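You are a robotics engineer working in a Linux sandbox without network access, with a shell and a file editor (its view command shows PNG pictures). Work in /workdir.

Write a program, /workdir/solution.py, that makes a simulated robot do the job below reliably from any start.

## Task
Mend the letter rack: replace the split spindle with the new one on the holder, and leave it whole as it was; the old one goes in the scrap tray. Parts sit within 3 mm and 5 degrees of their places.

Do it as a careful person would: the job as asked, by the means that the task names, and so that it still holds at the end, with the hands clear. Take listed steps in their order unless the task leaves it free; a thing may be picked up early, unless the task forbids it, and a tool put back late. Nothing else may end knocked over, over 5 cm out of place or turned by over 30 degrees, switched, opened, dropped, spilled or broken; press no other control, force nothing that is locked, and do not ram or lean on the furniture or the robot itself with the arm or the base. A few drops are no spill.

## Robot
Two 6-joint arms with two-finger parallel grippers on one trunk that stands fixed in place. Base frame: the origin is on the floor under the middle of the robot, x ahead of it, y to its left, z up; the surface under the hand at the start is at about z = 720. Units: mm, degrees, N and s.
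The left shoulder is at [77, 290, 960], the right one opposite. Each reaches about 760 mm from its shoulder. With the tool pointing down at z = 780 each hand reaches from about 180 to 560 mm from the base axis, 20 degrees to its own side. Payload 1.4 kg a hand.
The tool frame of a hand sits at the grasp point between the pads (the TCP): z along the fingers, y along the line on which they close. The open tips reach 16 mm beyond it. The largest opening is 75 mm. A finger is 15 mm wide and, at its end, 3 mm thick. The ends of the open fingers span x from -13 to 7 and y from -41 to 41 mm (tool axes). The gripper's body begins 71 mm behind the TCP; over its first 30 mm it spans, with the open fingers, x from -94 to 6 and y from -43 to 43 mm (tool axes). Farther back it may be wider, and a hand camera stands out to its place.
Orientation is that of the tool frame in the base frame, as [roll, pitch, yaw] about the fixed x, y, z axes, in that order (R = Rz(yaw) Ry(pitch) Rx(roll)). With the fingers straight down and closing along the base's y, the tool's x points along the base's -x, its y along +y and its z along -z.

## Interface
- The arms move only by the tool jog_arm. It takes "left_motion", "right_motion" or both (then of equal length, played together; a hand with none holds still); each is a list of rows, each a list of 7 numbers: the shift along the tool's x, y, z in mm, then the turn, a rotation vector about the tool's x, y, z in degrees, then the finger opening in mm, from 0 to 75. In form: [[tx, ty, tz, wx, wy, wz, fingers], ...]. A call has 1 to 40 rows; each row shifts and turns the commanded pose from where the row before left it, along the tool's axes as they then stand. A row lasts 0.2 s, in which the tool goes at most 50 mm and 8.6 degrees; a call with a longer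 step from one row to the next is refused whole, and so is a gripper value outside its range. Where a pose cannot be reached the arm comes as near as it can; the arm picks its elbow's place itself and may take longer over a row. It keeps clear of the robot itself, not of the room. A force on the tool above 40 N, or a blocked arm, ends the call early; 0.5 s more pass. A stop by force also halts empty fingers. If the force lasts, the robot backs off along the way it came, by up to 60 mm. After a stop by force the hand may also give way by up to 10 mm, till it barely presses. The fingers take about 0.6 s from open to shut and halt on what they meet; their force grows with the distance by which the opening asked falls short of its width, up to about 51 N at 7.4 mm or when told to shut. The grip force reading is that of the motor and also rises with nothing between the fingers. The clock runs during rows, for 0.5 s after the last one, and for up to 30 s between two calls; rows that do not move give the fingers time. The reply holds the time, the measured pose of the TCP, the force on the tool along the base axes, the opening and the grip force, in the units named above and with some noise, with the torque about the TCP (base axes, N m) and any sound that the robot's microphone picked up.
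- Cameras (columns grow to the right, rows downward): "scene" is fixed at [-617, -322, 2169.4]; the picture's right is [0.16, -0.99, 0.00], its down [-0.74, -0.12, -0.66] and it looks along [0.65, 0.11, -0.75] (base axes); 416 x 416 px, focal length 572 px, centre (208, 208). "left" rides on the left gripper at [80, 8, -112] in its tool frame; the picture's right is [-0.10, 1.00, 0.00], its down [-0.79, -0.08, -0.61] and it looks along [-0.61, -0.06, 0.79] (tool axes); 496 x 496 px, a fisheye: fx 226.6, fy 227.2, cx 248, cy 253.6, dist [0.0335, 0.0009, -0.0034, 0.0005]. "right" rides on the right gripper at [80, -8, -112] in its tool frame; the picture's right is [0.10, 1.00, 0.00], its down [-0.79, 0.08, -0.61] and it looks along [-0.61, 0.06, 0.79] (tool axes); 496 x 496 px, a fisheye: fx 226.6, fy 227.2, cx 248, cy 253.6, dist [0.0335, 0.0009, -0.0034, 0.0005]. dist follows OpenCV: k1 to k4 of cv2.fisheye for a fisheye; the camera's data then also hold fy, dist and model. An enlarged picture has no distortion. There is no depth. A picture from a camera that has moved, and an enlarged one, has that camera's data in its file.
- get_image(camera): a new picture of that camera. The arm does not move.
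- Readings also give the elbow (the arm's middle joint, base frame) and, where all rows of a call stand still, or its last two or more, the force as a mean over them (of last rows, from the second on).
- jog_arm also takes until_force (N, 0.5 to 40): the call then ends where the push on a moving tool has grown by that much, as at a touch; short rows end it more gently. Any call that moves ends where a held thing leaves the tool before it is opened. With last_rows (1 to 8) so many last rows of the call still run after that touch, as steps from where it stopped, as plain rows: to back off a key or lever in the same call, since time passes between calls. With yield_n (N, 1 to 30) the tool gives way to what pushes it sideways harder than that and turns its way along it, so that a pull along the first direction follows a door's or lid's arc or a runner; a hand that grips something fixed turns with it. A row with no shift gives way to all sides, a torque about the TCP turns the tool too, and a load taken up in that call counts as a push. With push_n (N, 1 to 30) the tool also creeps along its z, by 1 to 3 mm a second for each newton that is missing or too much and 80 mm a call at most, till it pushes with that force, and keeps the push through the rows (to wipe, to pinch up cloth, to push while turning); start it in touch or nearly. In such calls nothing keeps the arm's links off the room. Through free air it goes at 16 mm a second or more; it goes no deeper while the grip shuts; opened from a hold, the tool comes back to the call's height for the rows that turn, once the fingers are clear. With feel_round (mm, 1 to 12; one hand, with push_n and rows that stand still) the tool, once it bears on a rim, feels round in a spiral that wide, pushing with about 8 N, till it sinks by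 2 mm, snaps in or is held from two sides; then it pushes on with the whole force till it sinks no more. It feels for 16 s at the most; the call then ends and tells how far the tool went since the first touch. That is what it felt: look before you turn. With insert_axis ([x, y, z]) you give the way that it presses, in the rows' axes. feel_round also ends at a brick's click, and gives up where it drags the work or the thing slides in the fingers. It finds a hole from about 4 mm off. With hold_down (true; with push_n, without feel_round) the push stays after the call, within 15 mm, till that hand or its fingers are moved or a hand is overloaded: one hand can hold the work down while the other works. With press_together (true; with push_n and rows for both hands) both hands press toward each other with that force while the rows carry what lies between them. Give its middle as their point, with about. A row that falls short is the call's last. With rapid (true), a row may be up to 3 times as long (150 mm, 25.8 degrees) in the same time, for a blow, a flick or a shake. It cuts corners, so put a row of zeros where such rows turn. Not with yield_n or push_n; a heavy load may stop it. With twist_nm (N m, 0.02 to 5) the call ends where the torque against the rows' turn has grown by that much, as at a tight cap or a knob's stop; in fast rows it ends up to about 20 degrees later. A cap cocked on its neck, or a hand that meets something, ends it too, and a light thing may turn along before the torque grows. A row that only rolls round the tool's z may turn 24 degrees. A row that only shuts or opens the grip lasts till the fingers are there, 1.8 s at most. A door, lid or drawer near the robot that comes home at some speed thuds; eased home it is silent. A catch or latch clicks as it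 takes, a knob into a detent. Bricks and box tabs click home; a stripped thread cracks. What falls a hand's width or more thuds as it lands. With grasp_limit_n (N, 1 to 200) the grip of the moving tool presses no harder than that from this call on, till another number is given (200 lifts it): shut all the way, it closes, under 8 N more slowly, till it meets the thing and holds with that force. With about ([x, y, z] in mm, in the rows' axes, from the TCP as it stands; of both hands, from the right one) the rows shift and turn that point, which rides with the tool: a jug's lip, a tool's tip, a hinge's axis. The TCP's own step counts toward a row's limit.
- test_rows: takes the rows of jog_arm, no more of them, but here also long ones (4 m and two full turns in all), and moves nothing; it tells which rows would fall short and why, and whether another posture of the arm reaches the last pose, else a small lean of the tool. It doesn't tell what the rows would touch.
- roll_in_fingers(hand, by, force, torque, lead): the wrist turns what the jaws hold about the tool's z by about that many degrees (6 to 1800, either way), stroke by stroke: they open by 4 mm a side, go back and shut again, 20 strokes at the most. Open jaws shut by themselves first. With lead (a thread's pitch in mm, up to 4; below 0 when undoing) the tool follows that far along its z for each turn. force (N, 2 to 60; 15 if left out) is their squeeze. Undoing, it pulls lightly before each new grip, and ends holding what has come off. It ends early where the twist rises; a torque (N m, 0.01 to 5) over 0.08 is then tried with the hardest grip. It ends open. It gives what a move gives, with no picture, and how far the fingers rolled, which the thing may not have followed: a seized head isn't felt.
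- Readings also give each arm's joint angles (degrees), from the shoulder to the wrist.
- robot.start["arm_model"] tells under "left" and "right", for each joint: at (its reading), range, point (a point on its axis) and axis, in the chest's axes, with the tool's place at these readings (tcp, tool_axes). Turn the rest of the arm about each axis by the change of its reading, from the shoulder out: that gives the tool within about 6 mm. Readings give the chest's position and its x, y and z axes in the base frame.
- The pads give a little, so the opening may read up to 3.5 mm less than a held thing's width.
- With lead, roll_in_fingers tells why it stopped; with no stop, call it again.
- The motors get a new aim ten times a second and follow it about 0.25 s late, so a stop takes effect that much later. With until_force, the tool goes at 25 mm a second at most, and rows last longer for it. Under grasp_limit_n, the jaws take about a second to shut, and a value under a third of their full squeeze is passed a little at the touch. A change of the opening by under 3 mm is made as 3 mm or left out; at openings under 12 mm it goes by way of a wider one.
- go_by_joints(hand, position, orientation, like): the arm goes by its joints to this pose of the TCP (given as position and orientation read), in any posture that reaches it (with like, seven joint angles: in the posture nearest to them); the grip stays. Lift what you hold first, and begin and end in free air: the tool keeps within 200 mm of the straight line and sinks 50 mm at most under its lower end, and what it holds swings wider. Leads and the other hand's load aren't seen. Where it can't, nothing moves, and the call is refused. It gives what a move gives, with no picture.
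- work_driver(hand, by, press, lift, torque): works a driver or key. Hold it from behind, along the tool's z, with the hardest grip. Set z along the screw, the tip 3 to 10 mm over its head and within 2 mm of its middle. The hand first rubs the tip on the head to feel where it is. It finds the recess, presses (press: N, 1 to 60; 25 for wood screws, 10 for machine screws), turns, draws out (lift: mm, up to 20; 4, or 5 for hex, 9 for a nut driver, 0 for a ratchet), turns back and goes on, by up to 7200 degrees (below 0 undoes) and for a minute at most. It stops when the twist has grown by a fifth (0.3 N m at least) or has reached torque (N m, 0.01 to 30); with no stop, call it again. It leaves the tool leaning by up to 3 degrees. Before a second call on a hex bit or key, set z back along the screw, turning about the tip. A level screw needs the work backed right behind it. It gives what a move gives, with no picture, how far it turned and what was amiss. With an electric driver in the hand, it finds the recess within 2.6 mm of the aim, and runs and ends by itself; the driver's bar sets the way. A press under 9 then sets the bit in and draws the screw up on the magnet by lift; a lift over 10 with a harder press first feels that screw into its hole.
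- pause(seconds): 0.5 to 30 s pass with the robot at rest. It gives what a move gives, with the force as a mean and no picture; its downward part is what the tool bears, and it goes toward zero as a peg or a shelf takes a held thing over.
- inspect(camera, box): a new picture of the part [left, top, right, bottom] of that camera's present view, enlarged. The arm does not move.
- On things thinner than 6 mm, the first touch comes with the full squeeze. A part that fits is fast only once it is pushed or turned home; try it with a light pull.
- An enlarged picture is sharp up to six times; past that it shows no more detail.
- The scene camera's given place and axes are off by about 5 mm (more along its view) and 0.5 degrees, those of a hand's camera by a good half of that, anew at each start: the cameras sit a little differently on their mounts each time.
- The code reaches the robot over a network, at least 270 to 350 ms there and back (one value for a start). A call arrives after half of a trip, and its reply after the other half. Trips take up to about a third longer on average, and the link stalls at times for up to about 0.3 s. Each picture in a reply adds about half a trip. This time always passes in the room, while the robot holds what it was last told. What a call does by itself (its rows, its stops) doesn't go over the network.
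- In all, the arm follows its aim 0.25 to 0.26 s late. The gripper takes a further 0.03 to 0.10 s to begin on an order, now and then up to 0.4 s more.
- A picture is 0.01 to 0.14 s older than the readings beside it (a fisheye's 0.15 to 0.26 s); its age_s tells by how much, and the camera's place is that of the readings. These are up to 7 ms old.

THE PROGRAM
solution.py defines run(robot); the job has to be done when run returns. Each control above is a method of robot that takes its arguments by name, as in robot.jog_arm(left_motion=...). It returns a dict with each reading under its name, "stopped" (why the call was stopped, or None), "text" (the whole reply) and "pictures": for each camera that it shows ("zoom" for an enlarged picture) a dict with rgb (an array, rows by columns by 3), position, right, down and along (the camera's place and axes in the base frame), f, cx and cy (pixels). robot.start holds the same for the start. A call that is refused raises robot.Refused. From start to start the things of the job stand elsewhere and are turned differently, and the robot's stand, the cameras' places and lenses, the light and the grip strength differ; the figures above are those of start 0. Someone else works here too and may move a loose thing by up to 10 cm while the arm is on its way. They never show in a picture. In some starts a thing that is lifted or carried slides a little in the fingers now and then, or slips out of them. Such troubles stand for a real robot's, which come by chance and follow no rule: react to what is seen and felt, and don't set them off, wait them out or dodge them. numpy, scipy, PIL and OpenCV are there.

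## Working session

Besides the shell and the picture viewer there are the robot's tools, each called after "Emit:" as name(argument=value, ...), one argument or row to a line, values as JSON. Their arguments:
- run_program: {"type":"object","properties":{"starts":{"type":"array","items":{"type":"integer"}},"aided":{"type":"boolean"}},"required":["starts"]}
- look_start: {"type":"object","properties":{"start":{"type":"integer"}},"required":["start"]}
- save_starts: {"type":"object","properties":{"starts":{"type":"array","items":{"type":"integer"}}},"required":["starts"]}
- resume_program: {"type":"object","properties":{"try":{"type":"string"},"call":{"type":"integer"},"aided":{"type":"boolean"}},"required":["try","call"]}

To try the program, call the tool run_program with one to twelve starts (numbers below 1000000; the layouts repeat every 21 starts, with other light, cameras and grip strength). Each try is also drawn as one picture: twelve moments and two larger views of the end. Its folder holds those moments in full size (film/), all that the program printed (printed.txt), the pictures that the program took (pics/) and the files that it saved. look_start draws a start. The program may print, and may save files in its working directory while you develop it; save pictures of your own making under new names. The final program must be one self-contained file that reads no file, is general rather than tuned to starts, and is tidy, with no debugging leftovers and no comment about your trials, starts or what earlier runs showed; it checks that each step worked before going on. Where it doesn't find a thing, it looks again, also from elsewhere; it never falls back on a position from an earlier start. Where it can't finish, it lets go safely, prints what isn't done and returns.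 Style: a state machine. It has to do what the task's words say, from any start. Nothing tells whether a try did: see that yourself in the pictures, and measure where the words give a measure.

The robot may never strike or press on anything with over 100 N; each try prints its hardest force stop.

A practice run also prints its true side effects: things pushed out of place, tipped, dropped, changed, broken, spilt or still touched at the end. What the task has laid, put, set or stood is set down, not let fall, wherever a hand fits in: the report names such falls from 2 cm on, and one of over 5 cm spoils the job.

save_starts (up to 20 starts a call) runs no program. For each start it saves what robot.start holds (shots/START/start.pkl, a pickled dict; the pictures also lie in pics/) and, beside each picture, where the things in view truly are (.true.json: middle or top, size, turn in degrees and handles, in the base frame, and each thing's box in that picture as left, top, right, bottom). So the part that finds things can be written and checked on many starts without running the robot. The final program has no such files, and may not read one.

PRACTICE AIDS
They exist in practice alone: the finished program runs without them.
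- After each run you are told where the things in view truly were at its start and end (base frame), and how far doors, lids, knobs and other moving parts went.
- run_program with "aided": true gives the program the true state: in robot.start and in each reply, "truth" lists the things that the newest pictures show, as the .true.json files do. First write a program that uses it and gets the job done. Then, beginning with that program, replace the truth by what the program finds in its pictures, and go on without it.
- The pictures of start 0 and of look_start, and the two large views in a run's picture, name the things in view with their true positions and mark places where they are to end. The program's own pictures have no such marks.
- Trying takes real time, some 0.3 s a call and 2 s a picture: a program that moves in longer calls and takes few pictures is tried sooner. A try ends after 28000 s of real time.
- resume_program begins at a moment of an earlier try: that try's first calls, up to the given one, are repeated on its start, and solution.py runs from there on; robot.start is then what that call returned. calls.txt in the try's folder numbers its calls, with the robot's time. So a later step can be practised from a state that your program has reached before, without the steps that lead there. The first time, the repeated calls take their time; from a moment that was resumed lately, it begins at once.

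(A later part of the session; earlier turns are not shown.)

```bash
cd /workdir; cat src/65_world.py
```

```text
# ----------------------------------------------------------------------------
# What the robot knows of the table and the things on it
# ----------------------------------------------------------------------------

TABLE_AREA = ((120, 1000), (-650, 650))
DOUBTFUL, SEEN, SURE = 0.3, 0.5, 0.65


class Table:
    """The places at which pictures have shown the bare table top."""

    CELL = 10

    def __init__(self):
        xs, ys = (np.arange(a, b, self.CELL) for a, b in TABLE_AREA)
        self.cells = flat_poses(grid(xs, ys), [0], TABLE_Z)[:, :3, 3]
        self.bare = np.zeros((len(xs), len(ys)), np.uint8)

    def add(self, view):
        pixels = view.pixels(self.cells)
        seen = view.inside(pixels) & (norm(self.cells - view.camera.point) < 700)
        columns, rows = pixels[seen].round().astype(int).T
        self.bare.reshape(-1)[seen] |= view.shares[rows, columns, TABLE] > 0.7

    def room(self, points):
        """How far the bare top reaches round each point."""
        bare = cv2.medianBlur(self.bare, 3)
        room = cv2.distanceTransform(np.pad(bare[1:-1, 1:-1], 1), cv2.DIST_L2, 5) * self.CELL
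        index = ((points[..., :2] - self.cells[0, :2]) / self.CELL).round().astype(int)
        index = np.clip(index, 0, np.array(room.shape) - 1)
        return room[index[..., 0], index[..., 1]]

    def bears(self, point):
        """Whether a point lies well within the outline of the largest bare patch."""
        _, labels, sizes, _ = cv2.connectedComponentsWithStats(cv2.medianBlur(self.bare, 3))
        sides = ConvexHull(self.cells[labels.ravel() == 1 + sizes[1:, cv2.CC_STAT_AREA].argmax(), :2]).equations
        return (sides @ [*point[:2], 1]).max() < -15


def around(point, reach=150):
    return [(value - reach, value + reach) for value in point[:2]]


class World:
    def __init__(self, robot):
        self.robot = robot
        self.hands = [Hand(robot.start, name) for name in SIDES]
        self.table, self.trunk = Table(), make_trunk()
        self.rack, self.holder, self.tray, self.leaflet = make_rack(), make_holder(), make_tray(), make_leaflet()
        self.rail, self.finials = make_rail(), [make_finial(), make_finial()]
        self.split, self.new = make_spindle("split spindle", WORN), make_spindle("new spindle", PALE)
        self.sound = [make_spindle("spindle", PALE), make_spindle("spindle", PALE)]
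        self.new.sit(self.holder, pose([0, 0, HOLDER_FOOT]))
        self.seats = {self.rail: pose([0, 0, RAIL_FOOT])}
        for finial, x in zip(self.finials, (-POST_X, POST_X)):
            self.seats[finial] = pose([x, 0, FINIAL_FOOT])
        for spindle, x in zip([self.split, *self.sound], (0, -PITCH, PITCH)):
            self.seats[spindle] = pose([x, 0, SPINDLE_FOOT])
        for part, seat in self.seats.items():
            part.sit(self.rack, seat)
        self.things = [self.rack, self.holder, self.tray, self.leaflet, self.new, *self.seats]
        self.seats[self.new] = self.seats[self.split]
        self.greyness = {x: 0.0 for x in (0, -PITCH, PITCH)}
        self.sounds = []

    @property
    def mapped(self):
        return not self.unmapped and all(hand.calibrated for hand in self.hands)

    @property
    def unmapped(self):
        """The things, parts aside, whose places are not known."""
        return [thing for thing in self.things if not thing.known and not isinstance(thing, Part)]

    @property
    def lost(self):
        return [thing for thing in self.things if not thing.known and isinstance(thing, Part)]

    def other(self, hand):
        return self.hands[1 - self.hands.index(hand)]

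    def group(self, thing):
        """A thing and what sits in it."""
        return [thing] + [other for other in self.things if other.parent is thing]

    def known(self, without=()):
        return [thing for thing in self.things if thing.root.known and thing not in without]

    def obstacles(self, without=None):
        return [self.trunk] + self.known([without])

    def covers(self, bodies):
        """What may hide the bodies from a camera."""
        return [body for hand in self.hands for body in hand.bodies] + self.known(bodies)

    def take(self, reply):
        """Takes over the readings and sounds of a reply."""
        for hand in self.hands:
            if hand.name + "_position" in reply:
                hand.take(reply)
        self.sounds += re.findall(r"heard: (.*)", reply["text"])
        return reply

    def picture(self, hand):
        return View(self.take(self.robot.get_image(camera=hand.name))["pictures"][hand.name], hand.camera)

    def close_up(self, hand, points):
        """An enlarged picture of some points and 25 mm round them."""
        pixels = hand.lens.pixels(points)
        low, high = pixels.min(0), pixels.max(0)
        margin = 25 * hand.lens.focal[0] / norm(points - hand.camera.point).min()
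        half = int(np.clip((high - low).max() / 2 + margin, 42, 130))
        middle = np.clip((low + high) / 2, half, hand.lens.size - half).astype(int)
        reply = self.robot.inspect(camera=hand.name, box=np.r_[middle - half, middle + half].tolist())
        return View(self.take(reply)["pictures"]["zoom"], hand.camera)

    def _merit(self, fit, bodies):
        """The confirmed share of some bodies' outlines. The rail's holes add to it: they tell which way up it is."""
        if self.rail is not bodies[0] or not fit.edges:
            return fit.share(*bodies)
        view = fit.edges[0].view
        face = 12 * (apply(inverse(self.rail.world), view.camera.point)[2] > 6)
        points = [[(x + step, 0, face) for x in PITCH * np.arange(-2, 3)] for step in (-8, 0, 8)]
        before, holes, after = view.sample(view.pixels(apply(self.rail.world, points)))[..., 0] + 5
        return fit.share(self.rail) + max(0, 0.8 - np.median(holes / np.minimum(before, after)))

    def _try_poses(self, view, frame, bodies, poses, spread, least=0):
        """(merit, fit, pose) for those poses of a frame near which a picture confirms bodies, the best first."""
        before, found = frame.local, []
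        for frame.local in poses:
            fit = Fit({frame: spread}).follow([view], bodies, self.covers(bodies), np.clip(bodies[0].size / 15, 4, 12))
            (confirmed, shown), merit = fit.support(*bodies), self._merit(fit, bodies)
            if confirmed >= least and merit > DOUBTFUL:
                found.append(((merit - 0.4) * shown, merit, fit, frame.local))
        frame.local = before
        return [item[1:] for item in sorted(found, key=lambda item: -item[0])]

    def _floor(self, point):
        """The thing whose floor lies under a point, and that floor's height; or None and 0."""
        for host in (self.tray, self.rack, self.holder):
            low, high = host.solids[0].cloud.min(0), host.solids[0].cloud.max(0)
            if host.known and (np.abs(apply(inverse(host.world), point) - (low + high) / 2) < (high - low) / 2)[:2].all():
                return host, high[2]
        return None, 0.0

    def _on_floor(self, view, part, T):
        """A part's pose, moved along the line of sight onto the floor that it shows against."""
        middle, height = apply(T, part.centre), apply(T, part.cloud)[:, 2].min() - TABLE_Z
        sight = (view.camera.point - middle) / (view.camera.point - middle)[2]
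        return shifted(T, sight * (self._floor(middle + (10 - height) * sight)[1] - height))

    def _free_seats(self, part):
        """(host, seat) for the seats that a part belongs in and no other part has taken."""
        seats = [(self.rack, self.seats[part])] + [(self.holder, pose([0, 0, HOLDER_FOOT]))] * (part is self.new)
        return [(host, seat) for host, seat in seats
                if host.known and not any(np.allclose(other.local, seat) for other in self.group(host)[1:])]

    def locate(self, hand, view, thing, area, spread=(10, 10, 0, 0, 0, 8), guesses=()):
        """Searches a picture for a loose thing. If a close-up confirms it, moves it there."""
        group = self.group(thing)
        search = Search(view, group, self.covers(group))
        poses = [T for rest, period in thing.rests for T in search.find(rest, period, area)]
        if isinstance(thing, Part):
            poses = [self._on_floor(view, thing, T) for T in poses if self.table.bears(apply(T, thing.centre))]
        poses = [T for _, _, T in self._try_poses(view, thing, group, [*poses, *guesses], spread)]
        while poses:
            near = [norm(apply(T, thing.centre) - apply(poses[0], thing.centre)) < thing.size for T in poses]
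            close = self.close_up(hand, apply(poses[0], thing.cloud))
            for merit, fit, T in self._try_poses(close, thing, group, itertools.compress(poses, near), spread, 20)[:1]:
                if merit > SEEN:
                    thing.local = T
                    return fit
            poses = [T for T, tried in zip(poses, near) if not tried]
        return None

    def _guesses(self, part):
        """Poses in which a lost part would not stand out from the table: in or on a seat, or in the letter slot."""
        seats = [shifted(host.world @ seat, height * UP)
                 for host, seat in self._free_seats(part) for height in (0, part.depth)]
        spots = self.rack.world @ flat_poses(grid((-75, -60, -45, -30, -15, 15, 30, 45, 60, 75), (19, 27, 36, 45)), [0], BASE_TOP)
        return seats + [spot @ rest for spot in spots for rest, _ in part.rests if part is self.rail]

    def recover(self, hand, part, area):
        """Searches a new picture for a lost part: resting on a floor, in a seat, or else askew."""
        part.ride_on(None)
        view, found = self.picture(hand), []
        for spread, favour in (((10, 10, 3, 0, 0, 8), 0.2), ((10, 10, 5, 6, 6, 8), 0.0)):
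            fit = self.locate(hand, view, part, area, spread, self._guesses(part))
            found += [(self._merit(fit, [part]) + favour, favour > 0, part.local)] if fit else []
            if found and found[0][0] > SURE + favour:
                break
        part.known = part.fallen = bool(found)
        if found:
            _, level, part.local = max(found, key=lambda item: item[0])
            resting, part.spread = self._on_floor(view, part, part.local), ASKEW
            if level and abs(resting[2, 3] - part.point[2]) < 7:
                part.local, part.spread = resting, FLAT
            for host, seat in self._free_seats(part):
                if lean(part.world) < 6 and norm(part.point - apply(host.world, seat[:3, 3])) < 6:
                    part.sit(host, seat)
            if part is self.split and self._floor(part.middle)[0] is self.tray:
                part.ride_on(self.tray)
        return part.known

    def _find_in_fingers(self, hand, view, so_far):
        """Tries which way a held part has slid or swung between the pads."""
        slides = [pose([x, 0, z]) for x, z in grid((-6, 0, 6), (-6, 0, 6))]
        swings = [turned([0, angle, 0]) for angle in (-60, -45, -30, -20, -10, 10, 20, 30, 45, 60)]
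        poses = [pose(PADS) @ change @ pose(-np.array(PADS)) @ hand.grip.local for change in slides + swings]
        for merit, _, T in self._try_poses(view, hand.grip, [hand.held], poses, (4, 1, 4, 2, 8, 2), 30)[:1]:
            if merit > max(SEEN, so_far + 0.2):
                hand.grip.local = T

    def survey(self):
        """Calibrates the hands on the rack, maps the table and searches it for what is not yet known."""
        views = {hand: self.picture(hand) for hand in self.hands}
        rack, place = self.rack, self.rack.local
        fits = {hand: self.locate(hand, view, rack, TABLE_AREA, (15, 15, 15, 4, 4, 8))
                for hand, view in views.items()}
        seeing = [hand for hand in self.hands if fits[hand]]
        if not seeing:
            return
        if rack.known and norm(rack.point - place[:3, 3]) < 20:
            rack.local, spread = place, (3, 3, 0, 0, 0, 2)
        else:
            rack.sit(None, flat_poses([rack.point[:2]], [heading(rack.world[:3, 0])], TABLE_Z)[0])
            spread = (50, 50, 0, 0, 0, 20)
        fit = Fit({rack: spread, **{hand: hand.spread for hand in seeing}})
        fit.match([edges for hand in seeing for edges in fits[hand].edges])
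        for hand in seeing:
            hand.calibrated = True
            self.table.add(views[hand])
            for thing in self.unmapped:
                thing.known = bool(self.locate(hand, views[hand], thing, TABLE_AREA))

    def _align(self, hand, views, reach):
        free = {thing: thing.spread for thing in self.known([self.leaflet]) if thing.parent is None}
        free[hand] = hand.spread
        if hand.held:
            free[hand.grip] = (2, 1, 2, 2, 5, 2)
        bodies = self.known([self.leaflet])
        fit = Fit(free).follow(views[:1], bodies, self.covers(bodies), reach)
        return fit.follow(views, bodies, self.covers(bodies), 2.5) if views[1:] else fit

    def _doubtful(self, fit, wanted):
        """The loose things that a fit should have confirmed and has not."""
        loose = [thing for thing in self.known([self.leaflet]) if thing.parent is None]
        limits = {thing: (5, SEEN) if thing in wanted else (25, DOUBTFUL / 2) for thing in loose}
        return [thing for thing, (shown, share) in limits.items()
                if fit.support(*self.group(thing))[1] > shown and fit.share(*self.group(thing)) < share]

    def look(self, hand, wanted, points=None):
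        """Corrects the hand and the things in its view, and searches for those that have moved."""
        views = [self.picture(hand)] + ([] if points is None else [self.close_up(hand, points)])
        wanted = [thing.root for thing in wanted]
        fit = self._align(hand, views, 8)
        for reach in (4, 16):
            if set(self._doubtful(fit, wanted)) & set(wanted):
                confirmed = fit.support(*self.things)[0]
                fit.undo()
                other = self._align(hand, views, reach)
                fit = other if other.support(*self.things)[0] > confirmed else fit
                fit.redo()
        doubtful = self._doubtful(fit, wanted)
        held = fit.share(hand.held) if hand.held else 1.0
        if doubtful or held < SURE:
            moved = [thing for root in doubtful for thing in self.group(root)]
            if fit.share(*self.known([hand.held, *moved])) < SEEN:
                fit.undo()
            if held < SURE:
                self._find_in_fingers(hand, views[-1], held)
            fits = [self.locate(hand, views[0], thing, around(thing.point)) for thing in doubtful]
            close_ups = [found.edges[0].view for found in fits if found]
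            fit = self._align(hand, views + close_ups, 3 if close_ups else 8)
        self.table.add(views[0])
        if self.split.parent is self.rack and fit.share(self.rack) > SEEN:
            self._tell_spindles(views[0])
        return fit

    def _tell_spindles(self, view):
        """Takes the spindle that has looked the most weathered so far for the split one."""
        spindles = [self.split, *self.sound]
        for spindle in spindles:
            pixels = view.pixels(apply(spindle.world, np.outer(np.arange(14, 82, 3), UP)))
            shown = view.inside(pixels) & (view.cast([spindle, *self.covers([spindle])], pixels)[1] == 0)
            shares = colour_shares(view.sample(pixels[None]))[0, shown]
            self.greyness[spindle.local[0, 3]] += (shares[:, WORN] - 1.5 * shares[:, PALE]).sum()
        for spindle, x in zip(spindles, sorted(self.greyness, key=self.greyness.get, reverse=True)):
            self.seats[spindle] = pose([x, 0, SPINDLE_FOOT])
            spindle.sit(self.rack, self.seats[spindle])
        self.seats[self.new] = self.seats[self.split]
```

```bash
cd /workdir; cat src/70_plan.py src/80_motion.py
```

```text
# ----------------------------------------------------------------------------
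# Planning: which hand goes where, how it is turned, and by which way
# ----------------------------------------------------------------------------

HOVER_Z = TABLE_Z + 135
AMPLE = 20.0
FLOOR = TABLE_Z - 3  # the fingertips may brush the table
HOLDS = (55.5, 47, 27, 18.5, -10)  # places on the rail, between its holes, at which to press it down


class Trouble(Exception):
    """A step cannot be done as planned."""


class Moved(Trouble):
    """A thing is no longer where the plan needs it."""


class Places:
    """Poses at which a part may be set down in a host or on the table, every way round, with their costs."""

    def __init__(self, part, host, poses, costs):
        self.host = host
        self.poses = (poses[:, None] @ part.symmetries).reshape(-1, 4, 4)
        self.costs = np.repeat(costs, len(part.symmetries)).astype(float)


def clearance(spheres, obstacles):
    """For each set of spheres, its least distance from the table and the obstacles, up to AMPLE."""
    centres, radii = spheres
    gaps = np.minimum(centres[..., 2] - FLOOR, AMPLE + radii)
    for thing in obstacles:
        reach = thing.size / 2 + thing.margin + AMPLE
        near = norm(centres - thing.middle) < reach + radii
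        if near.any():
            gaps[near] = np.minimum(gaps[near], thing.distance(centres[near]) - thing.margin)
    return (gaps - radii).min(-1)


def separation(spheres, others):
    """For each set of spheres, its least distance from one other set."""
    centres, radii = spheres
    gaps = (cdist(centres.reshape(-1, 3), others[0]) - others[1]).min(1)
    return (gaps.reshape(centres.shape[:-1]) - radii).min(-1)


def raised(poses, heights):
    poses = poses.copy()
    poses[..., 2, 3] += heights
    return poses


def hover(poses, load=NO_LOAD, least=35.0):
    """The poses lifted till the fingertips and a load pass over everything."""
    lowest = apply(poses, np.r_[load, [(0, 0, 20)]])[..., 2].min(-1)
    return raised(poses, np.maximum(HOVER_Z - lowest, least))


def scarce(amount, least, enough):
    """A cost that is nothing for enough, 2 for the least that will do, and infinite below that."""
    return np.where(amount < least, np.inf, 2 * (np.maximum(enough - amount, 0) / (enough - least)) ** 2)


def fingertip(poses):
    """The point of the shut fingertips, in the tool frame, that touches a level face."""
    down = np.clip(-5 * poses[..., 2, :3], -1, 1)
    return down * [5.6, 2.8, 0] + [0.8, 0, 16]


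def leverage(hold_x):
    """How many times harder than the pull a hand must press on the rail, hold_x towards that post."""
    return (POST_X + RACK_END) / (hold_x + RACK_END)


class Planner:
    def __init__(self, world):
        self.world = world
        self.hands = world.hands
        self.rng = np.random.default_rng(0)
        self.doubt = 0.0

    def firmness(self, force):
        """The cost of having only so much force for a finial's catch. It grows with each failure."""
        return (3 + 18 * self.doubt) * scarce(force, 10, 28)

    def rank(self, hand, poses, costs, part=None, grasp=None, count=1, other_at=None):
        """Costs and indices of the best few poses that the hand can come down to from above, to take or leave
        a part, with its fingertips in its camera's sight. The other hand is at home, or at other_at."""
        load, opening = (part.seen_from(grasp), part.opening(grasp)) if part else (NO_LOAD, 0)
        tool = tool_spheres(opening, hand.arm.side)
        costs = costs + self.doubt * self.rng.random(len(poses))
        costs += scarce(poses[:, 2, :3] @ hand.camera.local[:3, 3], -120, 40)
        costs[(poses[:, 2] @ np.c_[tool[:, :3], np.ones(len(tool))].T - tool[:, 3]).min(1) < FLOOR] = np.inf
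        order = np.flatnonzero(np.isfinite(costs))
        costs[order] += scarce(hand.room(poses[order]), 5, 15) + scarce(hand.room(hover(poses[order], load)), 3, 8)
        order = np.argsort(costs)[:min(np.isfinite(costs).sum(), 3000)]
        obstacles, other, found = self.world.obstacles(part), self.world.other(hand), []
        beside = other.spheres(other.home if other_at is None else other_at, other.gap)
        sight = np.linspace(hand.camera.local[:3, 3], PADS, 20)[:-2]
        for begin in range(0, len(order), 50):
            batch = order[begin:begin + 50]
            if len(found) == count and costs[batch[0]] > found[-1][0]:
                break
            stages = np.array([poses[batch], raised(poses[batch], 15), hover(poses[batch], load)])
            spheres = hand.spheres(stages, opening)
            gaps = clearance(spheres, obstacles)
            total = costs[batch] + scarce(gaps[0], 1, 4) / 4 + scarce(gaps[1:].min(0), 1, 6) / 2
            total += scarce(separation((spheres[0][::2], spheres[1]), beside).min(0), 8, 30)
            total += 3 * (clearance((apply(poses[batch], sight), np.zeros(len(sight))), obstacles) < 0)
            found = sorted(found + [item for item in zip(total, batch) if np.isfinite(item[0])])[:count]
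        return found

    def place(self, hand, part, grasp, places, other_at=None):
        """The cost and the pose of the best of a part's places; or None."""
        poses = places.poses @ grasp
        costs = places.costs + scarce(-np.abs(poses[:, 2, 1]), -0.85, -0.5)
        if places.host and part in self.world.finials:
            costs += self.firmness(np.maximum(hand.arm.strength(poses, -1), 10))
        found = self.rank(hand, poses, costs, part, grasp, other_at=other_at)
        return (found[0][0], places.poses[found[0][1]]) if found else None

    def set_down(self, hand, places):
        """The best of some places for the held part, as the hands stand now; or None."""
        placing = self.place(hand, hand.held, hand.grasp, places, self.world.other(hand).world)
        return placing and placing[1]

    def parking(self, part, lays=None):
        """Places for a part on the bare table, away from its edges and other things, best before the rack."""
        spots = flat_poses(grid(range(200, 700, 25), range(-500, 501, 25)), [0], TABLE_Z)
        poses, costs = part.laid(spots, lays or part.lays)
        points = apply(poses, part.spheres[:, :3])
        apart = np.min([thing.distance(points).min(-1) - thing.margin for thing in self.world.known([part])], 0)
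        costs += scarce(self.world.table.room(points).min(-1), 25, 70) + scarce(apart, 30, 80)
        away = (points.mean(1) - part.middle) * [1, 1, 0]
        costs += norm(away) / 300 + 0.5 * (1 + unit(away) @ self.world.rack.world[:3, 1])
        best = np.argsort(costs)[:min(np.isfinite(costs).sum(), 100000 // len(part.symmetries))]
        places = Places(part, None, poses[best], costs[best])
        places.costs += turn_between(places.poses, part.world) / 120
        return places

    def destination(self, part):
        """The places at which a part is to end: the split spindle in the tray, with at least one end on its
        floor; any other part in its seat, the way round that it was if it can."""
        tray, rack = self.world.tray, self.world.rack
        if part is self.world.split:
            spots = tray.world @ flat_poses(grid((-22, 0, 22), (-8, 8)), (0, 15), TRAY_FLOOR)
            return Places(part, tray, *part.laid(spots, part.lays))
        places = Places(part, rack, (rack.world @ self.world.seats[part])[None], [0])
        places.costs += 3 * (part.symmetries[:, part.axis, part.axis] < 0)
        return places

    def stopover(self, hand):
        """Where to park the held part so that it can be taken on from there, or else anywhere, if need be
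        slanting as it is; or None."""
        part = hand.held
        places, goal = self.parking(part), self.destination(part)
        ends = np.outer([-60, 60], np.eye(3)[part.axis]) + part.centre
        first = T = self.set_down(hand, places)
        if first is None:
            return self.set_down(hand, self.parking(part, every_way(0, part.world[:3, :3])))
        for _ in range(20):
            if T is None or self.carry(part, part.settled(T), goal):
                break
            places.costs[norm(apply(places.poses, ends) - apply(T, ends)).max(-1) < 70] = np.inf
            T = self.set_down(hand, places)
        return first if T is None else T

    def picks(self, part, T, count=1):
        """(cost, hand, grasp) for the ways to take a part that lies in a pose, the best first."""
        options = []
        for hand, (cost, grasp) in itertools.product(self.hands, part.grasps):
            found = self.rank(hand, T @ part.symmetries @ grasp, cost, part, grasp, count)
            options += [(total, hand, part.symmetries[index] @ grasp) for total, index in found]
        return sorted(options, key=lambda option: option[0])

    def carry(self, part, T, places):
        """The best hand and grasp for bringing a part from a pose to one of some places; or None."""
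        best, plan = np.inf, None
        for cost, hand, grasp in self.picks(part, T):
            if cost + places.costs.min(initial=np.inf) >= best:
                break
            placing = self.place(hand, part, grasp, places)
            if placing and cost + placing[0] < best:
                best, plan = cost + placing[0], (hand, grasp)
        return plan

    def transfer(self, part):
        """The hand and grasp for bringing a part to its destination, or else to a stopover; or None."""
        return self.carry(part, part.world, self.destination(part)) or self.carry(part, part.world, self.parking(part))

    def _holds(self, hand, side):
        """Costs, places along the rail and poses for pressing the rack down with shut fingertips."""
        rack = self.world.rack.world
        turns = np.array([pose(rotation=hand_rotation(azimuth, tilt, roll)) for azimuth in range(0, 360, 15)
                          for tilt in range(10, 75, 12) for roll in range(-90, 91, 45)])
        turns[:, :3, 3] = -(turns[:, :3, :3] @ fingertip(turns)[..., None])[..., 0]
        places = np.repeat(HOLDS, len(turns))
        poses = np.tile(turns, (len(HOLDS), 1, 1))
        poses[:, :3, 3] += apply(rack, np.outer(side * places, [1, 0, 0]) + RAIL_TOP * UP)
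        angles = hand.arm.solve(poses)[0]
        lead = hand.arm.give(angles, [0, 0, 16], -14 * UP) * leverage(places)[:, None]
        costs = (norm(lead) / 20) ** 2 + (angles[:, 5] / 120) ** 2
        costs += self.firmness(hand.arm.strength(poses, -1) / leverage(places))
        found = self.rank(hand, raised(poses, 5), costs, count=1200)
        order = [index for _, index in found]
        return np.array([cost for cost, _ in found]), places[order], poses[order]

    def pull(self, finial):
        """The pulling hand with its pose on the finial, and the holding hand's place and pose on the rack."""
        side = np.sign(finial.local[0, 3])
        holds = {hand: self._holds(self.world.other(hand), side) for hand in self.hands}
        spheres = {hand: self.world.other(hand).spheres(holds[hand][2], 0) for hand in self.hands}
        best, plan, parking = np.inf, None, self.parking(finial)
        for cost, hand, grasp in self.picks(finial, finial.world, count=4):
            T = finial.world @ grasp
            cost += self.firmness(hand.arm.strength(T, 1)) + 4 * hand.arm.give(hand.arm.solve(T)[0], PADS, UP)[3] ** 2
            costs, places, poses = holds[hand]
            worth = np.flatnonzero(cost + costs < best)
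            if not len(worth):
                continue
            centres, radii = spheres[hand]
            gaps = [separation((centres[worth], radii), hand.spheres(stage, finial.opening(grasp)))
                    for stage in (T, raised(T, 20), hover(T))]
            total = cost + costs[worth] + scarce(np.min(gaps, axis=0), 3, 15)
            if total.min() < best and self.place(hand, finial, grasp, parking):
                index = worth[total.argmin()]
                best = total.min()
                plan = hand, grasp, places[index], inverse(self.world.rack.world) @ poses[index]
        return plan

    def overlook(self, point):
        """A hand, and a pose from which its camera looks down on a point; or None."""
        stances = list(itertools.product(range(-120, 121, 30), (0, 15, 30), (40, 130, 220)))
        eyes = np.array([pose([*point[:2], TABLE_Z + 300]) @ turned([0, 0, azimuth])
                         @ pose([-back, 0, 0], hand_rotation(0, tilt)) for azimuth, tilt, back in stances])
        _, tilts, backs = np.transpose(stances)
        costs = backs / 50 + np.abs(np.degrees(np.arctan2(backs, 300)) - tilts - 10) / 15
        options = []
        for hand in self.hands:
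            poses = eyes @ pose(-hand.camera.local[:3, 3])
            options += [(cost, hand, poses[index]) for cost, index in self.rank(hand, poses, costs)]
        return min(options, key=lambda option: option[0])[1:] if options else None

    def _sweep(self, hand, A, B):
        """Poses from A to B by evenly turning joints, without a dip."""
        poses = hand.arm.forward(np.linspace(*hand.arm.solve(np.array([A, B]))[0], 50))
        poses[:, 2, 3] = np.maximum(poses[:, 2, 3], np.linspace(A[2, 3], B[2, 3], 50))
        return poses

    def route(self, hand, goal):
        """Legs that lead a hand up, and over everything to a pose; or None."""
        other = self.world.other(hand)
        beside, obstacles = other.spheres(other.world, other.gap, True), self.world.obstacles(hand.held)
        rise = line(hand.world, hover(hand.world, hand.load, 0.0), 50)
        rise = rise[:max(np.cumprod(hand.room(rise) > min(2, hand.room(hand.world) - 0.5)).sum(), 1)]
        top = rise[-1]
        apart = separation(hand.spheres(rise, hand.gap, True), beside)
        for wanted, vias, lift in itertools.product((12, 4, 4 - 4 * self.doubt), ([], [hand.home]), (0, 40, 90)):
            if apart.min() < min(wanted, apart[0] - 3):
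                continue
            stops = [top, raised(top, lift), *vias, raised(goal, lift), goal]
            legs = [self._sweep(hand, A, B) for A, B in zip(stops, stops[1:])]
            path = np.concatenate(legs)
            spheres = hand.spheres(path, hand.gap, True)
            gaps = np.minimum(clearance(spheres, obstacles), separation(spheres, beside))
            room = hand.room(path)
            if gaps.min() >= min(wanted, gaps[0] - 2, gaps[-1] - 2) and room.min() >= min(1, room[0] - 1):
                return [rise] + legs
        return None


# ----------------------------------------------------------------------------
# Moving the soft arms
# ----------------------------------------------------------------------------

LASTING_LEAD = 55.0  # mm by which a command may lead its hand when a call ends


def effort(A, B):
    """How many rows the steps from poses A to poses B take at full pace."""
    return np.maximum(norm(B[..., :3, 3] - A[..., :3, 3]) / 40, turn_between(A, B) / 7.5)


class Push:
    """A hand's push on what it touches now: at a point of the tool, upwards (way 1) or downwards (way -1)."""

    def __init__(self, hand, point, way):
        self.hand, self.force = hand, 0.0
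        self.angles = hand.arm.solve(hand.read)[0]
        self.origin = hand.read @ inverse(hand.arm.forward(self.angles))
        self.lead = hand.arm.give(self.angles + hand.errors, point, way * UP)
        self.most = hand.arm.strength(hand.read, way)
        self.softness = norm((self.commands([1.0])[0] - hand.read)[:3, 3])

    def commands(self, forces):
        return self.origin @ self.hand.arm.forward(self.angles + np.outer(np.minimum(forces, self.most), self.lead))


class Motion:
    def __init__(self, world, planner):
        self.world, self.planner = world, planner

    def _jog(self, steps):
        """Leads each of some hands' commands through its poses, one to a row."""
        rows = {hand.name + "_motion": hand.rows(poses) for hand, poses in steps.items()}
        reply = self.world.take(self.world.robot.jog_arm(**rows))
        halted = reply["stopped"] or ("out of reach" in reply["text"] and "a pose is out of reach")
        if halted:
            self.world.take(self.world.robot.pause(seconds=1))
        for hand in self.world.hands:
            if "now the measured one" in reply["text"] or (halted and hand in steps):
                hand.command = hand.read
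            elif hand in steps:
                hand.command = steps[hand][-1]
        for hand in self.world.hands:
            if hand.held and hand.gap < LEAST_GAP:
                part = hand.let_go()
                part.lose()
                raise Trouble(f"the {part.name} slipped out")
        if halted:
            raise Trouble(halted)

    def play(self, hand, commands, still=0):
        """Leads a hand's command through some poses, and then rests for some rows."""
        steps = [hand.command]
        for command in commands:
            steps += list(line(steps[-1], command, 1 + int(effort(steps[-1], command))))
        steps = steps[1:] + steps[-1:] * still
        room = hand.arm.solve(np.array([hand.command, *steps]))[1]
        if room.min() < min(1.0, room[0] - 0.5):
            raise Trouble("a pose is out of reach")
        for begin in range(0, len(steps), 40):
            self._jog({hand: steps[begin:begin + 40]})

    def fingers(self, hand, opening):
        if hand.opening != opening:
            hand.opening = opening
            self.play(hand, [], still=4)

    def glide(self, hand, path, pace=0.6):
        """Follows a path of closely spaced poses, setting off and arriving gently."""
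        run = np.r_[0, np.cumsum(effort(path[:-1], path[1:]))]
        if run[-1] > 0.05:
            parts = np.linspace(0, 1, 3 + int(run[-1] / pace))[1:]
            spots = np.interp(parts ** 2 * (3 - 2 * parts) * run[-1], run, np.arange(len(path)))
            index = np.minimum(spots.astype(int), len(path) - 2)
            poses = [between(path[k], path[k + 1], spot - k) for k, spot in zip(index, spots)]
            self.play(hand, hand.commands(np.array(poses)))

    def straight(self, hand, goal):
        self.glide(hand, line(hand.world, goal, 50), pace=0.3)

    def travel(self, hand, goal):
        """Goes up and over to a pose. If the other hand bars the way, that one goes home first."""
        other = self.world.other(hand)
        legs = self.planner.route(hand, goal)
        if legs is None:
            self._follow(other, self.planner.route(other, other.home))
            legs = self.planner.route(hand, goal)
        self._follow(hand, legs)

    def _follow(self, hand, legs):
        if legs is None:
            raise Trouble(f"there is no free way for the {hand.name} hand")
        for leg in legs:
            self.glide(hand, leg, pace=0.45 if hand.held else 0.6)
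            if norm((hand.command - hand.read)[:3, 3]) > 12:
                hand.command = hand.read
        hand.command = between(hand.command, hand.read, 1 / 3)

    def go_home(self, hand):
        if effort(hand.world, hand.home) > 1:
            self.travel(hand, hand.home)

    def steer(self, hand, frame, goal, rise=None):
        """One step of a frame of the hand towards a pose; with rise, to above or below it."""
        shift = 0.7 * (goal[:3, 3] - frame.point)
        if rise is not None:
            shift[2] = rise
        turn = rotvec(goal @ inverse(frame.world))
        turn *= 0.6 * (norm(turn) > 0.5)
        self.play(hand, [pose(frame.point + shift) @ turned(turn) @ pose(-frame.point) @ hand.command])

    def settle(self, hand, frame, goal, level=True):
        """Brings a frame of the hand to a pose; with level false, only to above or below it."""
        for _ in range(8):
            off = goal[:3, 3] - frame.point
            if norm(off * [1, 1, 0.6 * level]) < 0.7 and turn_between(goal, frame.world) < 0.9:
                break
            self.steer(hand, frame, goal, None if level else 0.0)

    def lower(self, hand, frame, goal):
        """Lowers a frame of the hand towards a pose till it meets something. Returns its height above it."""
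        free_lag = hand.lag + 4
        while hand.lag < free_lag + 5 and frame.point[2] > goal[2, 3] - 8:
            before = frame.point[2]
            self.steer(hand, frame, goal if hand.lag < free_lag + 3 else frame.world, -2.5)
            if frame.point[2] < before - 1.5:
                free_lag = hand.lag
        return frame.point[2] - goal[2, 3]

    def lift(self, hand, start, height):
        """Draws the held part straight up to some height above a pose."""
        while hand.held.point[2] < start[2, 3] + height:
            if hand.lag < -25:
                raise Trouble(f"the {hand.held.name} is stuck")
            self.steer(hand, hand.held, start, 3.5)

    def press(self, forces):
        """Raises some pushes together to their forces for a moment, then eases them to what can last."""
        lead = max(push.softness * min(force, push.most) for push, force in forces.items())
        count, lasting = 3 + int(lead / 25), min(1.0, LASTING_LEAD / lead)
        steps = {}
        for push, force in forces.items():
            ramps = [np.linspace(push.force, force, count)[1:], [force] * 2]
            ramps += [np.linspace(force, lasting * force, count)[1:]] if lasting < 1 else []
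            steps[push.hand], push.force = push.commands(np.concatenate(ramps)), lasting * force
        self._jog(steps)

    def ease(self, hand):
        """Stops pushing."""
        self.play(hand, line(hand.command, hand.read, 1 + int(5 * effort(hand.command, hand.read))), still=1)
```

```bash
cd /workdir; cat src/90_job.py
```

```text
# ----------------------------------------------------------------------------
# The job, as a state machine
# ----------------------------------------------------------------------------

State = enum.Enum("State", "SURVEY SEEK PULL_FINIAL LIFT_RAIL PARK SCRAP FIT_SPINDLE FIT_RAIL FIT_FINIAL CHECK CLEAR")

MOST_STEPS = 60
MOST_FAILURES = 6
REGRASP_AFTER = 2  # failures after which a held part is set down and taken anew
SNUG, SEATED = 2.5, 4.5  # how high a part may stand in its seat, before and after a light push
NUDGES = [(0, 0), (0, 0), (0, 1.5), (0, -1.5), (1.5, 0), (-1.5, 0)]

# Points from above which to look: round the rack or the tray, in its frame, and all over the table.
ROUND_ABOUT = [(0, -130, 0), (0, 30, 0), (-160, -40, 0), (160, -40, 0), (0, 170, 0)]
ALL_OVER = flat_poses(grid((300, 550), (-300, 0, 300)), [0], TABLE_Z)[:, :3, 3]


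class Job:
    def __init__(self, robot):
        self.world = World(robot)
        self.planner = Planner(self.world)
        self.motion = Motion(self.world, self.planner)
        self.fast = set(self.world.finials)
        self.checked, self.failures = False, 0

    def run(self):
        for _ in range(MOST_STEPS):
            state, part = self.due()
            if state is State.CLEAR or self.failures > MOST_FAILURES:
                break
            print(state.name, part.name if part else "")
            trouble = self.attempt(getattr(self, state.name.lower()), part)
            if trouble:
                self.failures += (not isinstance(trouble, Moved)) + 2 * (state in (State.SURVEY, State.SEEK))
                self.attempt(self.back_off)
            elif state not in (State.SURVEY, State.SEEK, State.PARK):
                self.failures = 0
            self.planner.doubt = 0.5 * self.failures
        self.clear()

    def attempt(self, step, *arguments):
        """Runs a step. Returns what went wrong, if anything did."""
        try:
            step(*arguments)
        except (Trouble, self.world.robot.Refused) as trouble:
            print("  trouble:", trouble)
            return trouble
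        return None

    def undone(self):
        """The states that the parts' places still call for, in their order, each with its part."""
        world, rack = self.world, self.world.rack
        out = [spindle for spindle in (world.new, *world.sound) if spindle.parent is not rack]
        on = [finial for finial in world.finials if finial.parent is rack]
        steps = [(State.PULL_FINIAL, finial) for finial in on if out]
        if out and world.rail.parent is rack:
            steps += [(State.LIFT_RAIL, world.rail)]
        if world.split.parent is not world.tray:
            steps += [(State.SCRAP, world.split)]
        steps += [(State.FIT_SPINDLE, spindle) for spindle in out]
        if out or world.rail.parent is not rack:
            steps += [(State.FIT_RAIL, world.rail)]
        steps += [(State.FIT_FINIAL, finial) for finial in sorted(world.finials, key=lambda finial: not finial.hand)
                  if out or finial not in self.fast.intersection(on)]
        return steps + [(State.CHECK, None)] * (not self.checked)

    def due(self):
        """The next state, and the part that it deals with."""
        world = self.world
        steps = [(state, part) for state, part in self.undone() if part is None or part in world.things]
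        state, part = steps[0] if steps else (State.CLEAR, None)
        if world.lost:
            state, part = State.SEEK, world.lost[0]
        if not world.mapped:
            state, part = State.SURVEY, None
        for hand in world.hands:
            if hand.held and (hand.held is not part or self.failures == REGRASP_AFTER):
                return State.PARK, hand.held
        return state, part

    # The states

    def survey(self, _):
        """Looks from one place after another till the things are found. The job can go on without a leaflet."""
        world = self.world
        first = not any(hand.calibrated for hand in world.hands)
        for count, lookout in enumerate(LOOKOUTS):
            for hand in world.hands:
                self.motion.travel(hand, hand.lookout(*lookout))
                self.motion.fingers(hand, 0)
            world.survey()
            if count >= first and world.mapped:
                return
        world.things = [thing for thing in world.things if thing.known or thing is not world.leaflet]
        if not world.mapped:
            raise Trouble("not found: " + ", ".join(thing.name for thing in world.unmapped))

    def seek(self, part):
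        """Looks for a lost part where it was last, round the rack and all over; makes sure from right above."""
        world = self.world
        for hand, point in self.vantages([part.middle, *apply(world.rack.world, ROUND_ABOUT), *ALL_OVER]):
            world.look(hand, [])
            if world.recover(hand, part, around(point, 300)) and not part.parent:
                for hand, point in self.vantages([part.middle]):
                    part.lose()
                    world.look(hand, [])
                    world.recover(hand, part, around(point))
            if part.known:
                return
        if part is world.split:
            world.things.remove(part)
        raise Trouble(f"the {part.name} is not to be found")

    def pull_finial(self, finial):
        """One hand holds the rack down while the other pulls ever harder, till the finial comes off."""
        world, motion = self.world, self.motion
        plan = self.planner.pull(finial)
        if plan is None:
            raise Trouble("the hands cannot both reach the rack")
        hand, grasp, place, hold = plan
        helper = world.other(hand)
        motion.go_home(hand)
        self.approach(helper, world.rack, hold, 0, 12)
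        if abs(motion.lower(helper, helper, world.rack.world @ hold)) > 7:
            raise Trouble("the fingertips missed the rail")
        holding = Push(helper, fingertip(helper.world), -1)
        self.approach(hand, finial, grasp, finial.opening(grasp), 22)
        self.fast.discard(finial)
        self.grip(hand, finial, grasp)
        seat, pulling, heard = finial.world, Push(hand, PADS, 1), len(world.sounds)
        for force in np.arange(5, min(pulling.most + 2, holding.most / leverage(place) + 4), 2):
            motion.press({holding: leverage(place) * force + 2, pulling: force})
            if world.sounds[heard:] or finial.point[2] > seat[2, 3] + 10:
                break
        motion.ease(hand)
        if not world.sounds[heard:] and finial.point[2] < seat[2, 3] + 7:
            raise Trouble("the finial does not come off")
        self.draw_out(hand, seat, finial.depth + 8)
        motion.ease(helper)
        motion.straight(helper, raised(helper.world, 12))
        self.confirm(hand, [], apply(finial.world, finial.cloud))

    def lift_rail(self, rail):
        self.fetch(rail)

    def park(self, part):
        planned = self.planner.stopover(part.hand)
        if planned is None:
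            raise Trouble(f"there is no place to set the {part.name} down")
        if self.deliver(part, None, planned)[0] > 15:
            raise Trouble(f"the {part.name} does not reach the table")
        self.release(part, None)

    def scrap(self, split):
        world = self.world
        hand = self.fetch(split)
        if self.bring(split)[0] > 8:
            raise Trouble("the split spindle does not reach the tray's floor")
        self.let_go(hand).lose()
        self.motion.straight(hand, hover(hand.world))
        self.confirm(hand, [world.tray])
        world.recover(hand, split, around(world.tray.point))
        if split.parent is not world.tray:
            raise Trouble("the split spindle is not to be seen in the tray")

    def fit_spindle(self, spindle):
        self.insert(spindle)
        self.release(spindle, self.world.rack)

    def fit_rail(self, rail):
        self.insert(rail)
        self.release(rail, self.world.rack)

    def fit_finial(self, finial):
        """Sets a finial on its post, and presses ever harder till it clicks."""
        heard = len(self.world.sounds)
        hand = self.insert(finial)
        pressing = Push(hand, PADS, -1)
        for force in np.arange(7, pressing.most + 2.5, 2.5):
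            self.motion.press({pressing: force})
            if any("snap" in sound or "click" in sound for sound in self.world.sounds[heard:]):
                self.fast.add(finial)
                break
        self.release(finial, self.world.rack)
        if finial not in self.fast:
            raise Trouble("the finial does not click on")

    def check(self, _):
        """Looks from one place after another till each part has been seen in its place."""
        world = self.world
        for host in (world.tray, world.rack):
            unseen = world.group(host)[1:]
            for hand, _ in self.vantages([host.point] * (host is world.tray) + [*apply(host.world, ROUND_ABOUT)]):
                fit = world.look(hand, [host], apply(host.world, host.cloud))
                unseen = [part for part in unseen if fit.share(part) < SEEN]
                if not unseen:
                    break
            for part in unseen:
                part.lose()
            if unseen:
                raise Trouble("not seen in its place: " + ", ".join(part.name for part in unseen))
        self.checked = True

    def clear(self):
        """Sets down what the hands still hold, takes them away and tells how the job stands."""
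        for hand in self.world.hands:
            if hand.held:
                self.attempt(self.park, hand.held)
            if hand.held:
                self.attempt(self.abandon, hand)
        for hand in self.world.hands:
            self.attempt(self.motion.go_home, hand)
        left = [state.name + (f" ({part.name})" if part else "") for state, part in self.undone()]
        print("Not done: " + ", ".join(left) if left else "The letter rack is mended.")

    # Their steps

    def back_off(self):
        """Stops pushing, and lets go of what has not come out of its seat."""
        for hand in sorted(self.world.hands, key=lambda hand: not hand.held):
            self.motion.ease(hand)
            if hand.held and hand.held.origin:
                (host, seat), hand.held.origin = hand.held.origin, None
                if hand.held.point[2] < seat[2, 3] + (host.point[2] if host else 0) + 10:
                    self.let_go(hand).sit(host, seat)

    def abandon(self, hand):
        """Lowers the held part where it is till it rests on something, and leaves it there."""
        self.motion.lower(hand, hand, raised(hand.world, TABLE_Z - hand.point[2]))
        self.let_go(hand)

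    def vantages(self, points):
        """Brings a camera over one point after another, and yields the hand that carries it with the point."""
        for point in points:
            hand, lookout = self.planner.overlook(point) or (None, None)
            if hand:
                self.motion.go_home(self.world.other(hand))
                self.motion.travel(hand, lookout)
                self.motion.fingers(hand, 0)
                yield hand, point

    def confirm(self, hand, things, points=None):
        """Looks, and makes sure that the things are where they are taken to be."""
        fit = self.world.look(hand, things, points)
        for thing in things:
            if max(fit.share(thing), fit.share(*self.world.group(thing.root))) < DOUBTFUL:
                thing.root.known = thing is hand.held
                raise Trouble(f"the {thing.name} is not to be seen where it was")

    def approach(self, hand, thing, local, opening, height):
        """Brings an empty hand to some height above a pose on a thing, looking on the way."""
        planned = thing.world @ local
        self.motion.travel(hand, hover(planned))
        self.motion.fingers(hand, opening)
        self.confirm(hand, [thing])
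        if effort(planned, thing.world @ local) > 0.7:
            raise Moved(f"the {thing.root.name} has moved")
        self.motion.straight(hand, raised(thing.world @ local, height))
        self.confirm(hand, [thing], apply(thing.world @ local, [PADS]))
        if effort(planned, thing.world @ local) > 0.7:
            raise Moved(f"the {thing.root.name} has moved")
        self.motion.settle(hand, hand, thing.world @ local, level=False)

    def grip(self, hand, part, grasp):
        self.motion.straight(hand, raised(part.world @ grasp, 2))
        self.motion.settle(hand, hand, part.world @ grasp)
        opening = hand.opening
        self.motion.fingers(hand, 0)
        if not max(LEAST_GAP, part.width(grasp) - 11) < hand.gap < part.width(grasp) + 2.5:
            self.motion.fingers(hand, opening)
            part.lose()
            raise Trouble(f"the fingers missed the {part.name}")
        part.origin = part.parent, part.local
        hand.hold(part)

    def draw_out(self, hand, start, height):
        self.motion.lift(hand, start, height)
        hand.held.origin = None

    def fetch(self, part):
        """Takes a part, unless a hand holds it already, so that it can be brought to its destination."""
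        if part.hand:
            return part.hand
        plan = self.planner.transfer(part)
        if plan is None:
            raise Trouble(f"no hand can take the {part.name}")
        hand, grasp = plan
        self.motion.go_home(self.world.other(hand))
        self.approach(hand, part, grasp, part.opening(grasp), 22)
        host, start = part.parent, part.world
        self.grip(hand, part, grasp)
        self.draw_out(hand, start, part.depth + 6 if host else 6)
        self.confirm(hand, [host] if host else [], apply(part.world, part.cloud))
        return hand

    def bring(self, part):
        """Delivers the held part to its destination, or parks it to be taken in another way."""
        places = self.planner.destination(part)
        planned = self.planner.set_down(part.hand, places)
        if planned is None:
            self.park(part)
            raise Trouble(f"the {part.name} cannot be brought to its place as it is held")
        return self.deliver(part, places.host, planned)

    def deliver(self, part, host, planned):
        """Brings the held part down on a place in a host or on the table. Returns its height, and the place."""
        hand, motion = part.hand, self.motion
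        goal = planned @ hand.grasp
        place = Frame(planned)
        place.ride_on(host)
        things = [part, host] if host else []
        motion.travel(hand, hover(goal, hand.load))
        self.confirm(hand, things)
        if effort(goal, place.world @ hand.grasp) > 0.7:
            raise Moved(f"the {part.name} or its place has moved")
        motion.straight(hand, raised(place.world, part.depth + 12) @ hand.grasp)
        self.confirm(hand, things, apply(part.world, part.cloud))
        motion.settle(hand, part, place.world, level=False)
        return motion.lower(hand, part, place.world), place

    def insert(self, part):
        """Brings a part into its seat. If it catches, lifts it, looks again and tries a little to the side."""
        world, motion = self.world, self.motion
        hand = self.fetch(part)
        height, place = self.bring(part)
        for nudge in NUDGES:
            if height > SNUG:
                motion.press({Push(hand, PADS, -1): 4})
                motion.ease(hand)
                height = motion.lower(hand, part, place.world)
            if abs(height) <= SEATED:
                return hand
            motion.lift(hand, place.world, max(height, 0) + 5)
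            self.confirm(hand, [part, world.rack], apply(part.world, part.cloud))
            goal = shifted(place.world, world.rack.world[:3, :2] @ nudge)
            motion.settle(hand, part, goal, level=False)
            height = motion.lower(hand, part, goal)
        raise Trouble(f"the {part.name} stops {height:.0f} mm from its seat")

    def let_go(self, hand):
        self.motion.ease(hand)
        opening, part = hand.held.opening(hand.grasp), hand.let_go()
        self.motion.fingers(hand, opening)
        return part

    def release(self, part, host):
        """Lets go of a part that rests in its seat or on the table, and sees that it stays there."""
        hand, part.spread, part.fallen = part.hand, FLAT, False
        self.let_go(hand).sit(host, self.world.seats[part] if host else part.settled(part.world))
        self.motion.straight(hand, raised(hand.world, 35))
        self.confirm(hand, [part], apply(part.world, part.cloud))


def run(robot):
    Job(robot).run()
```

```bash
cd /workdir/dev; ls; cat t_rail.py; echo ------; cat t_rail_all.py; echo -----; cat rl.py; echo ----; cat ed.py; cat mk.sh
```

```text
base0.py
colstat.py
d.sh
e1.py
e2.py
e3.py
e4.py
e5.py
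e6.py
e7.py
ed.py
f1.py
f2.py
f3.py
f4.py
kin0.py
last.sh
layouts.py
lib.py
lk.py
mk.sh
mm.py
mont.py
only_survey.py
plot.py
pv.py
rec.py
rl.py
s.sh
shapefit.py
t_beam.py
t_blk.py
t_block.py
t_block2.py
t_block3.py
t_c.py
t_conf.py
t_fall.py
t_fr.py
t_hold.py
t_hold2.py
t_ik.py
t_lay.py
t_lead.py
t_leaf.py
t_looks.py
t_nom.py
t_park.py
t_plan.py
t_rail.py
t_rail_all.py
t_search.py
t_split.py
t_survey.py
t_why.py
tab.py
x_block.py
x_drop.py
xp.py
from rl import *
def rel(start,run,verbose=False):
    R=Replay(start,run);W=R.W
    for sn in R.snaps:
        if sn['kind']!='look':continue
        h,wanted,pts=R.restore(sn)
        if not(h.held is W.rail and W.rack in wanted and pts is not None):continue
        f=W.look(h,wanted,pts)
        tr=R.L[sn['n']][2].get('truth');th={}
        tr=tr['things'] if isinstance(tr,dict) else tr
        for t in tr:th.setdefault(t['name'],t)
        if 'top rail' not in th or 'letter rack' not in th:print('no truth',list(th));continue
        if verbose:print(th['top rail'],th['letter rack']);verbose=False
        rk=flat_pose(th['letter rack']['centre'],th['letter rack']['yaw'])@pose([0,-28.25,-52])
        p=apply(inverse(rk),th['top rail']['centre']);yaw=(th['top rail']['yaw']-th['letter rack']['yaw']+90)%180-90
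        T=inverse(W.rack.world)@W.rail.world;e=apply(T,W.rail.centre)
        print(start,sn['n'],h.name[0],'true',p.round(1),round(yaw,1),'est',e.round(1),round((heading(T[:3,0])+90)%180-90,1),'err',(e-p).round(1),'cam x %.0f'%apply(inverse(W.rack.world),h.camera.point)[0],'rack %d/%d'%f.support(W.rack))
if __name__=='__main__':rel(45,'026',True)
------
from t_rail import *
for d in sorted(glob.glob('/workdir/runs/%s_start*'%sys.argv[1])):
    run,start=d.split('/')[-1].split('_start')
    if start!='45':
        try:rel(int(start),run)
        except Exception as e:print(start,'x',repr(e)[:50])
-----
from lib import *
from pv import picmap
import types
def rundir(start,run='*'): return sorted(glob.glob(f'/workdir/runs/{run}_start{start}'))[-1]
class Replay:
    "serves logged pictures; a close-up that was not taken is cut from the last wide picture"
    def __init__(s,start,run='*'):
        d=rundir(start,run);s.start,s.L,s.snaps=pickle.load(open(d+'/log.pkl','rb'));s.M=picmap(d);s.n=0;s.Refused=KeyError;s.wide={};s.fake=0;s.views=[]
        s.W=World(s)
    def reply(s,n):
        r=dict(s.L[n-1][2]);r['pictures']={c:{**p,'rgb':cv2.imread(s.M[n])[:,:,::-1].copy()} for c,p in r['pictures'].items()};return r
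    def get_image(s,camera):
        n=next(k for k in range(s.n+1,len(s.L)+1) if s.L[k-1][0]=='get_image' and s.L[k-1][1]['camera']==camera)
        s.wide[camera]=n;return s.reply(n)
    def inspect(s,camera,box):
        n=s.wide[camera];best=None
        for k in range(n+1,len(s.L)+1):
            if s.L[k-1][0] not in('get_image','inspect'):break
            if s.L[k-1][0]=='inspect' and s.L[k-1][1]['camera']==camera:
                e=np.abs(np.array(s.L[k-1][1]['box'])-box).max()
                if e<0.2*(box[2]-box[0]) and (not best or e<best[0]):best=(e,k)
        if best:return s.reply(best[1])
        s.fake+=1;r=s.reply(n);p=r['pictures'][camera];v=View(p,Frame(picture_pose(p)));N=496
        c=v.rays(np.array([[(box[0]+box[2])/2,(box[1]+box[3])/2]],float))[0];R=turn_onto(v.camera.world[:3,2],c)@v.camera.world[:3,:3]
        f=N/2/np.tan((box[2]-box[0])/2/p['f']);g=grid(range(N),range(N))[:,::-1]
        px=v.pixels(v.camera.point+np.c_[(g-N/2+.5)/f,np.ones(len(g))]@R.T*100).reshape(N,N,2).astype(np.float32)
        z=dict(position=p['position'],right=p['right'],down=p['down'],along=p['along'],f=f,cx=N/2,cy=N/2)
        # same axes as the wide picture, shifted centre
        A=v.camera.world[:3,:3];cc=A.T@c;cc=cc[:2]/cc[2];f2=f*(A.T@c)[2]**1.5;z.update(f=f2,cx=N/2-cc[0]*f2,cy=N/2-cc[1]*f2)
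        px=v.pixels(v.camera.point+np.c_[(g+.5-[z['cx'],z['cy']])/f2,np.ones(len(g))]@A.T*100).reshape(N,N,2).astype(np.float32)
        z['rgb']=cv2.remap(p['rgb'],px[...,0],px[...,1],cv2.INTER_CUBIC);r['pictures']={'zoom':z};return r
    def restore(s,sn):
        W=s.W;s.n=sn['n'];frames=W.things+[h.grip for h in W.hands]
        for h,d in zip(W.hands,sn['hands']):
            h.errors,h.mount.local,h.grip.local,h.calibrated,h.command,h.opening=[d[k] for k in('errors','mount','grip','calibrated','command','opening')];h.held=None
            k=next((k for k in range(s.n,0,-1) if h.name+'_position' in s.L[k-1][2]),0);h.take(s.L[k-1][2] if k else s.start)
        for k in range(1,s.n+1):
            if s.L[k-1][0]=='get_image':s.wide[s.L[k-1][1]['camera']]=k
        for t,(p,l,k) in zip(W.things,sn['things']):
            t.parent=None if p is None else frames[p];t.local=l;t.known=k;t.hand=None
            if p is not None and p>=len(W.things):t.hand=W.hands[p-len(W.things)];t.hand.held=t
        for t,sp in zip(W.things,sn.get('spreads',[])):t.spread=sp
        W.table.bare=np.unpackbits(sn['bare'])[:W.table.bare.size].reshape(W.table.bare.shape)
        de=lambda a:(W.things if a[0]=='thing' else W.hands)[a[1]] if isinstance(a,tuple) and isinstance(a[0],str) else [de(b) for b in a] if isinstance(a,list) else a
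        return [de(a) for a in sn['args']]
    def at(s,n,kind=None):
        "restores the last snapshot taken before call n"
        return s.restore([x for x in s.snaps if x['n']<n and (not kind or x['kind']==kind)][-1])
    def last_view(s,hand):
        return View(s.reply(s.wide[hand.name])['pictures'][hand.name],hand.camera)
def shares(W,f): return ' '.join('%s %d/%d'%(t.name[:3],*f.support(t)) for t in W.things if f.support(t)[1]>3)
----
def sub(p,old,new,n=1):
    s=open(p).read();assert s.count(old)==n,(p,old,s.count(old));open(p,'w').write(s.replace(old,new))
def span(p,a,b,new):
    s=open(p).read();i=s.index(a);j=s.index(b,i) if b else len(s);open(p,'w').write(s[:i]+new+s[j:])
G,SO,K,M,V,SE,H,W,P,MO,J=['/workdir/src/'+f+'.py' for f in '10_geom 20_solids 25_kinematics 30_models 40_vision 45_search 60_hand 65_world 70_plan 80_motion 90_job'.split()]
#!/bin/bash
# mk.sh            -> final file;  mk.sh rec [extra] -> with recorder
cd /workdir; cat src/*.py > solution.py
for f in "$@"; do cat dev/$f.py >> solution.py; done
python3 -m py_compile solution.py && wc -l solution.py
```

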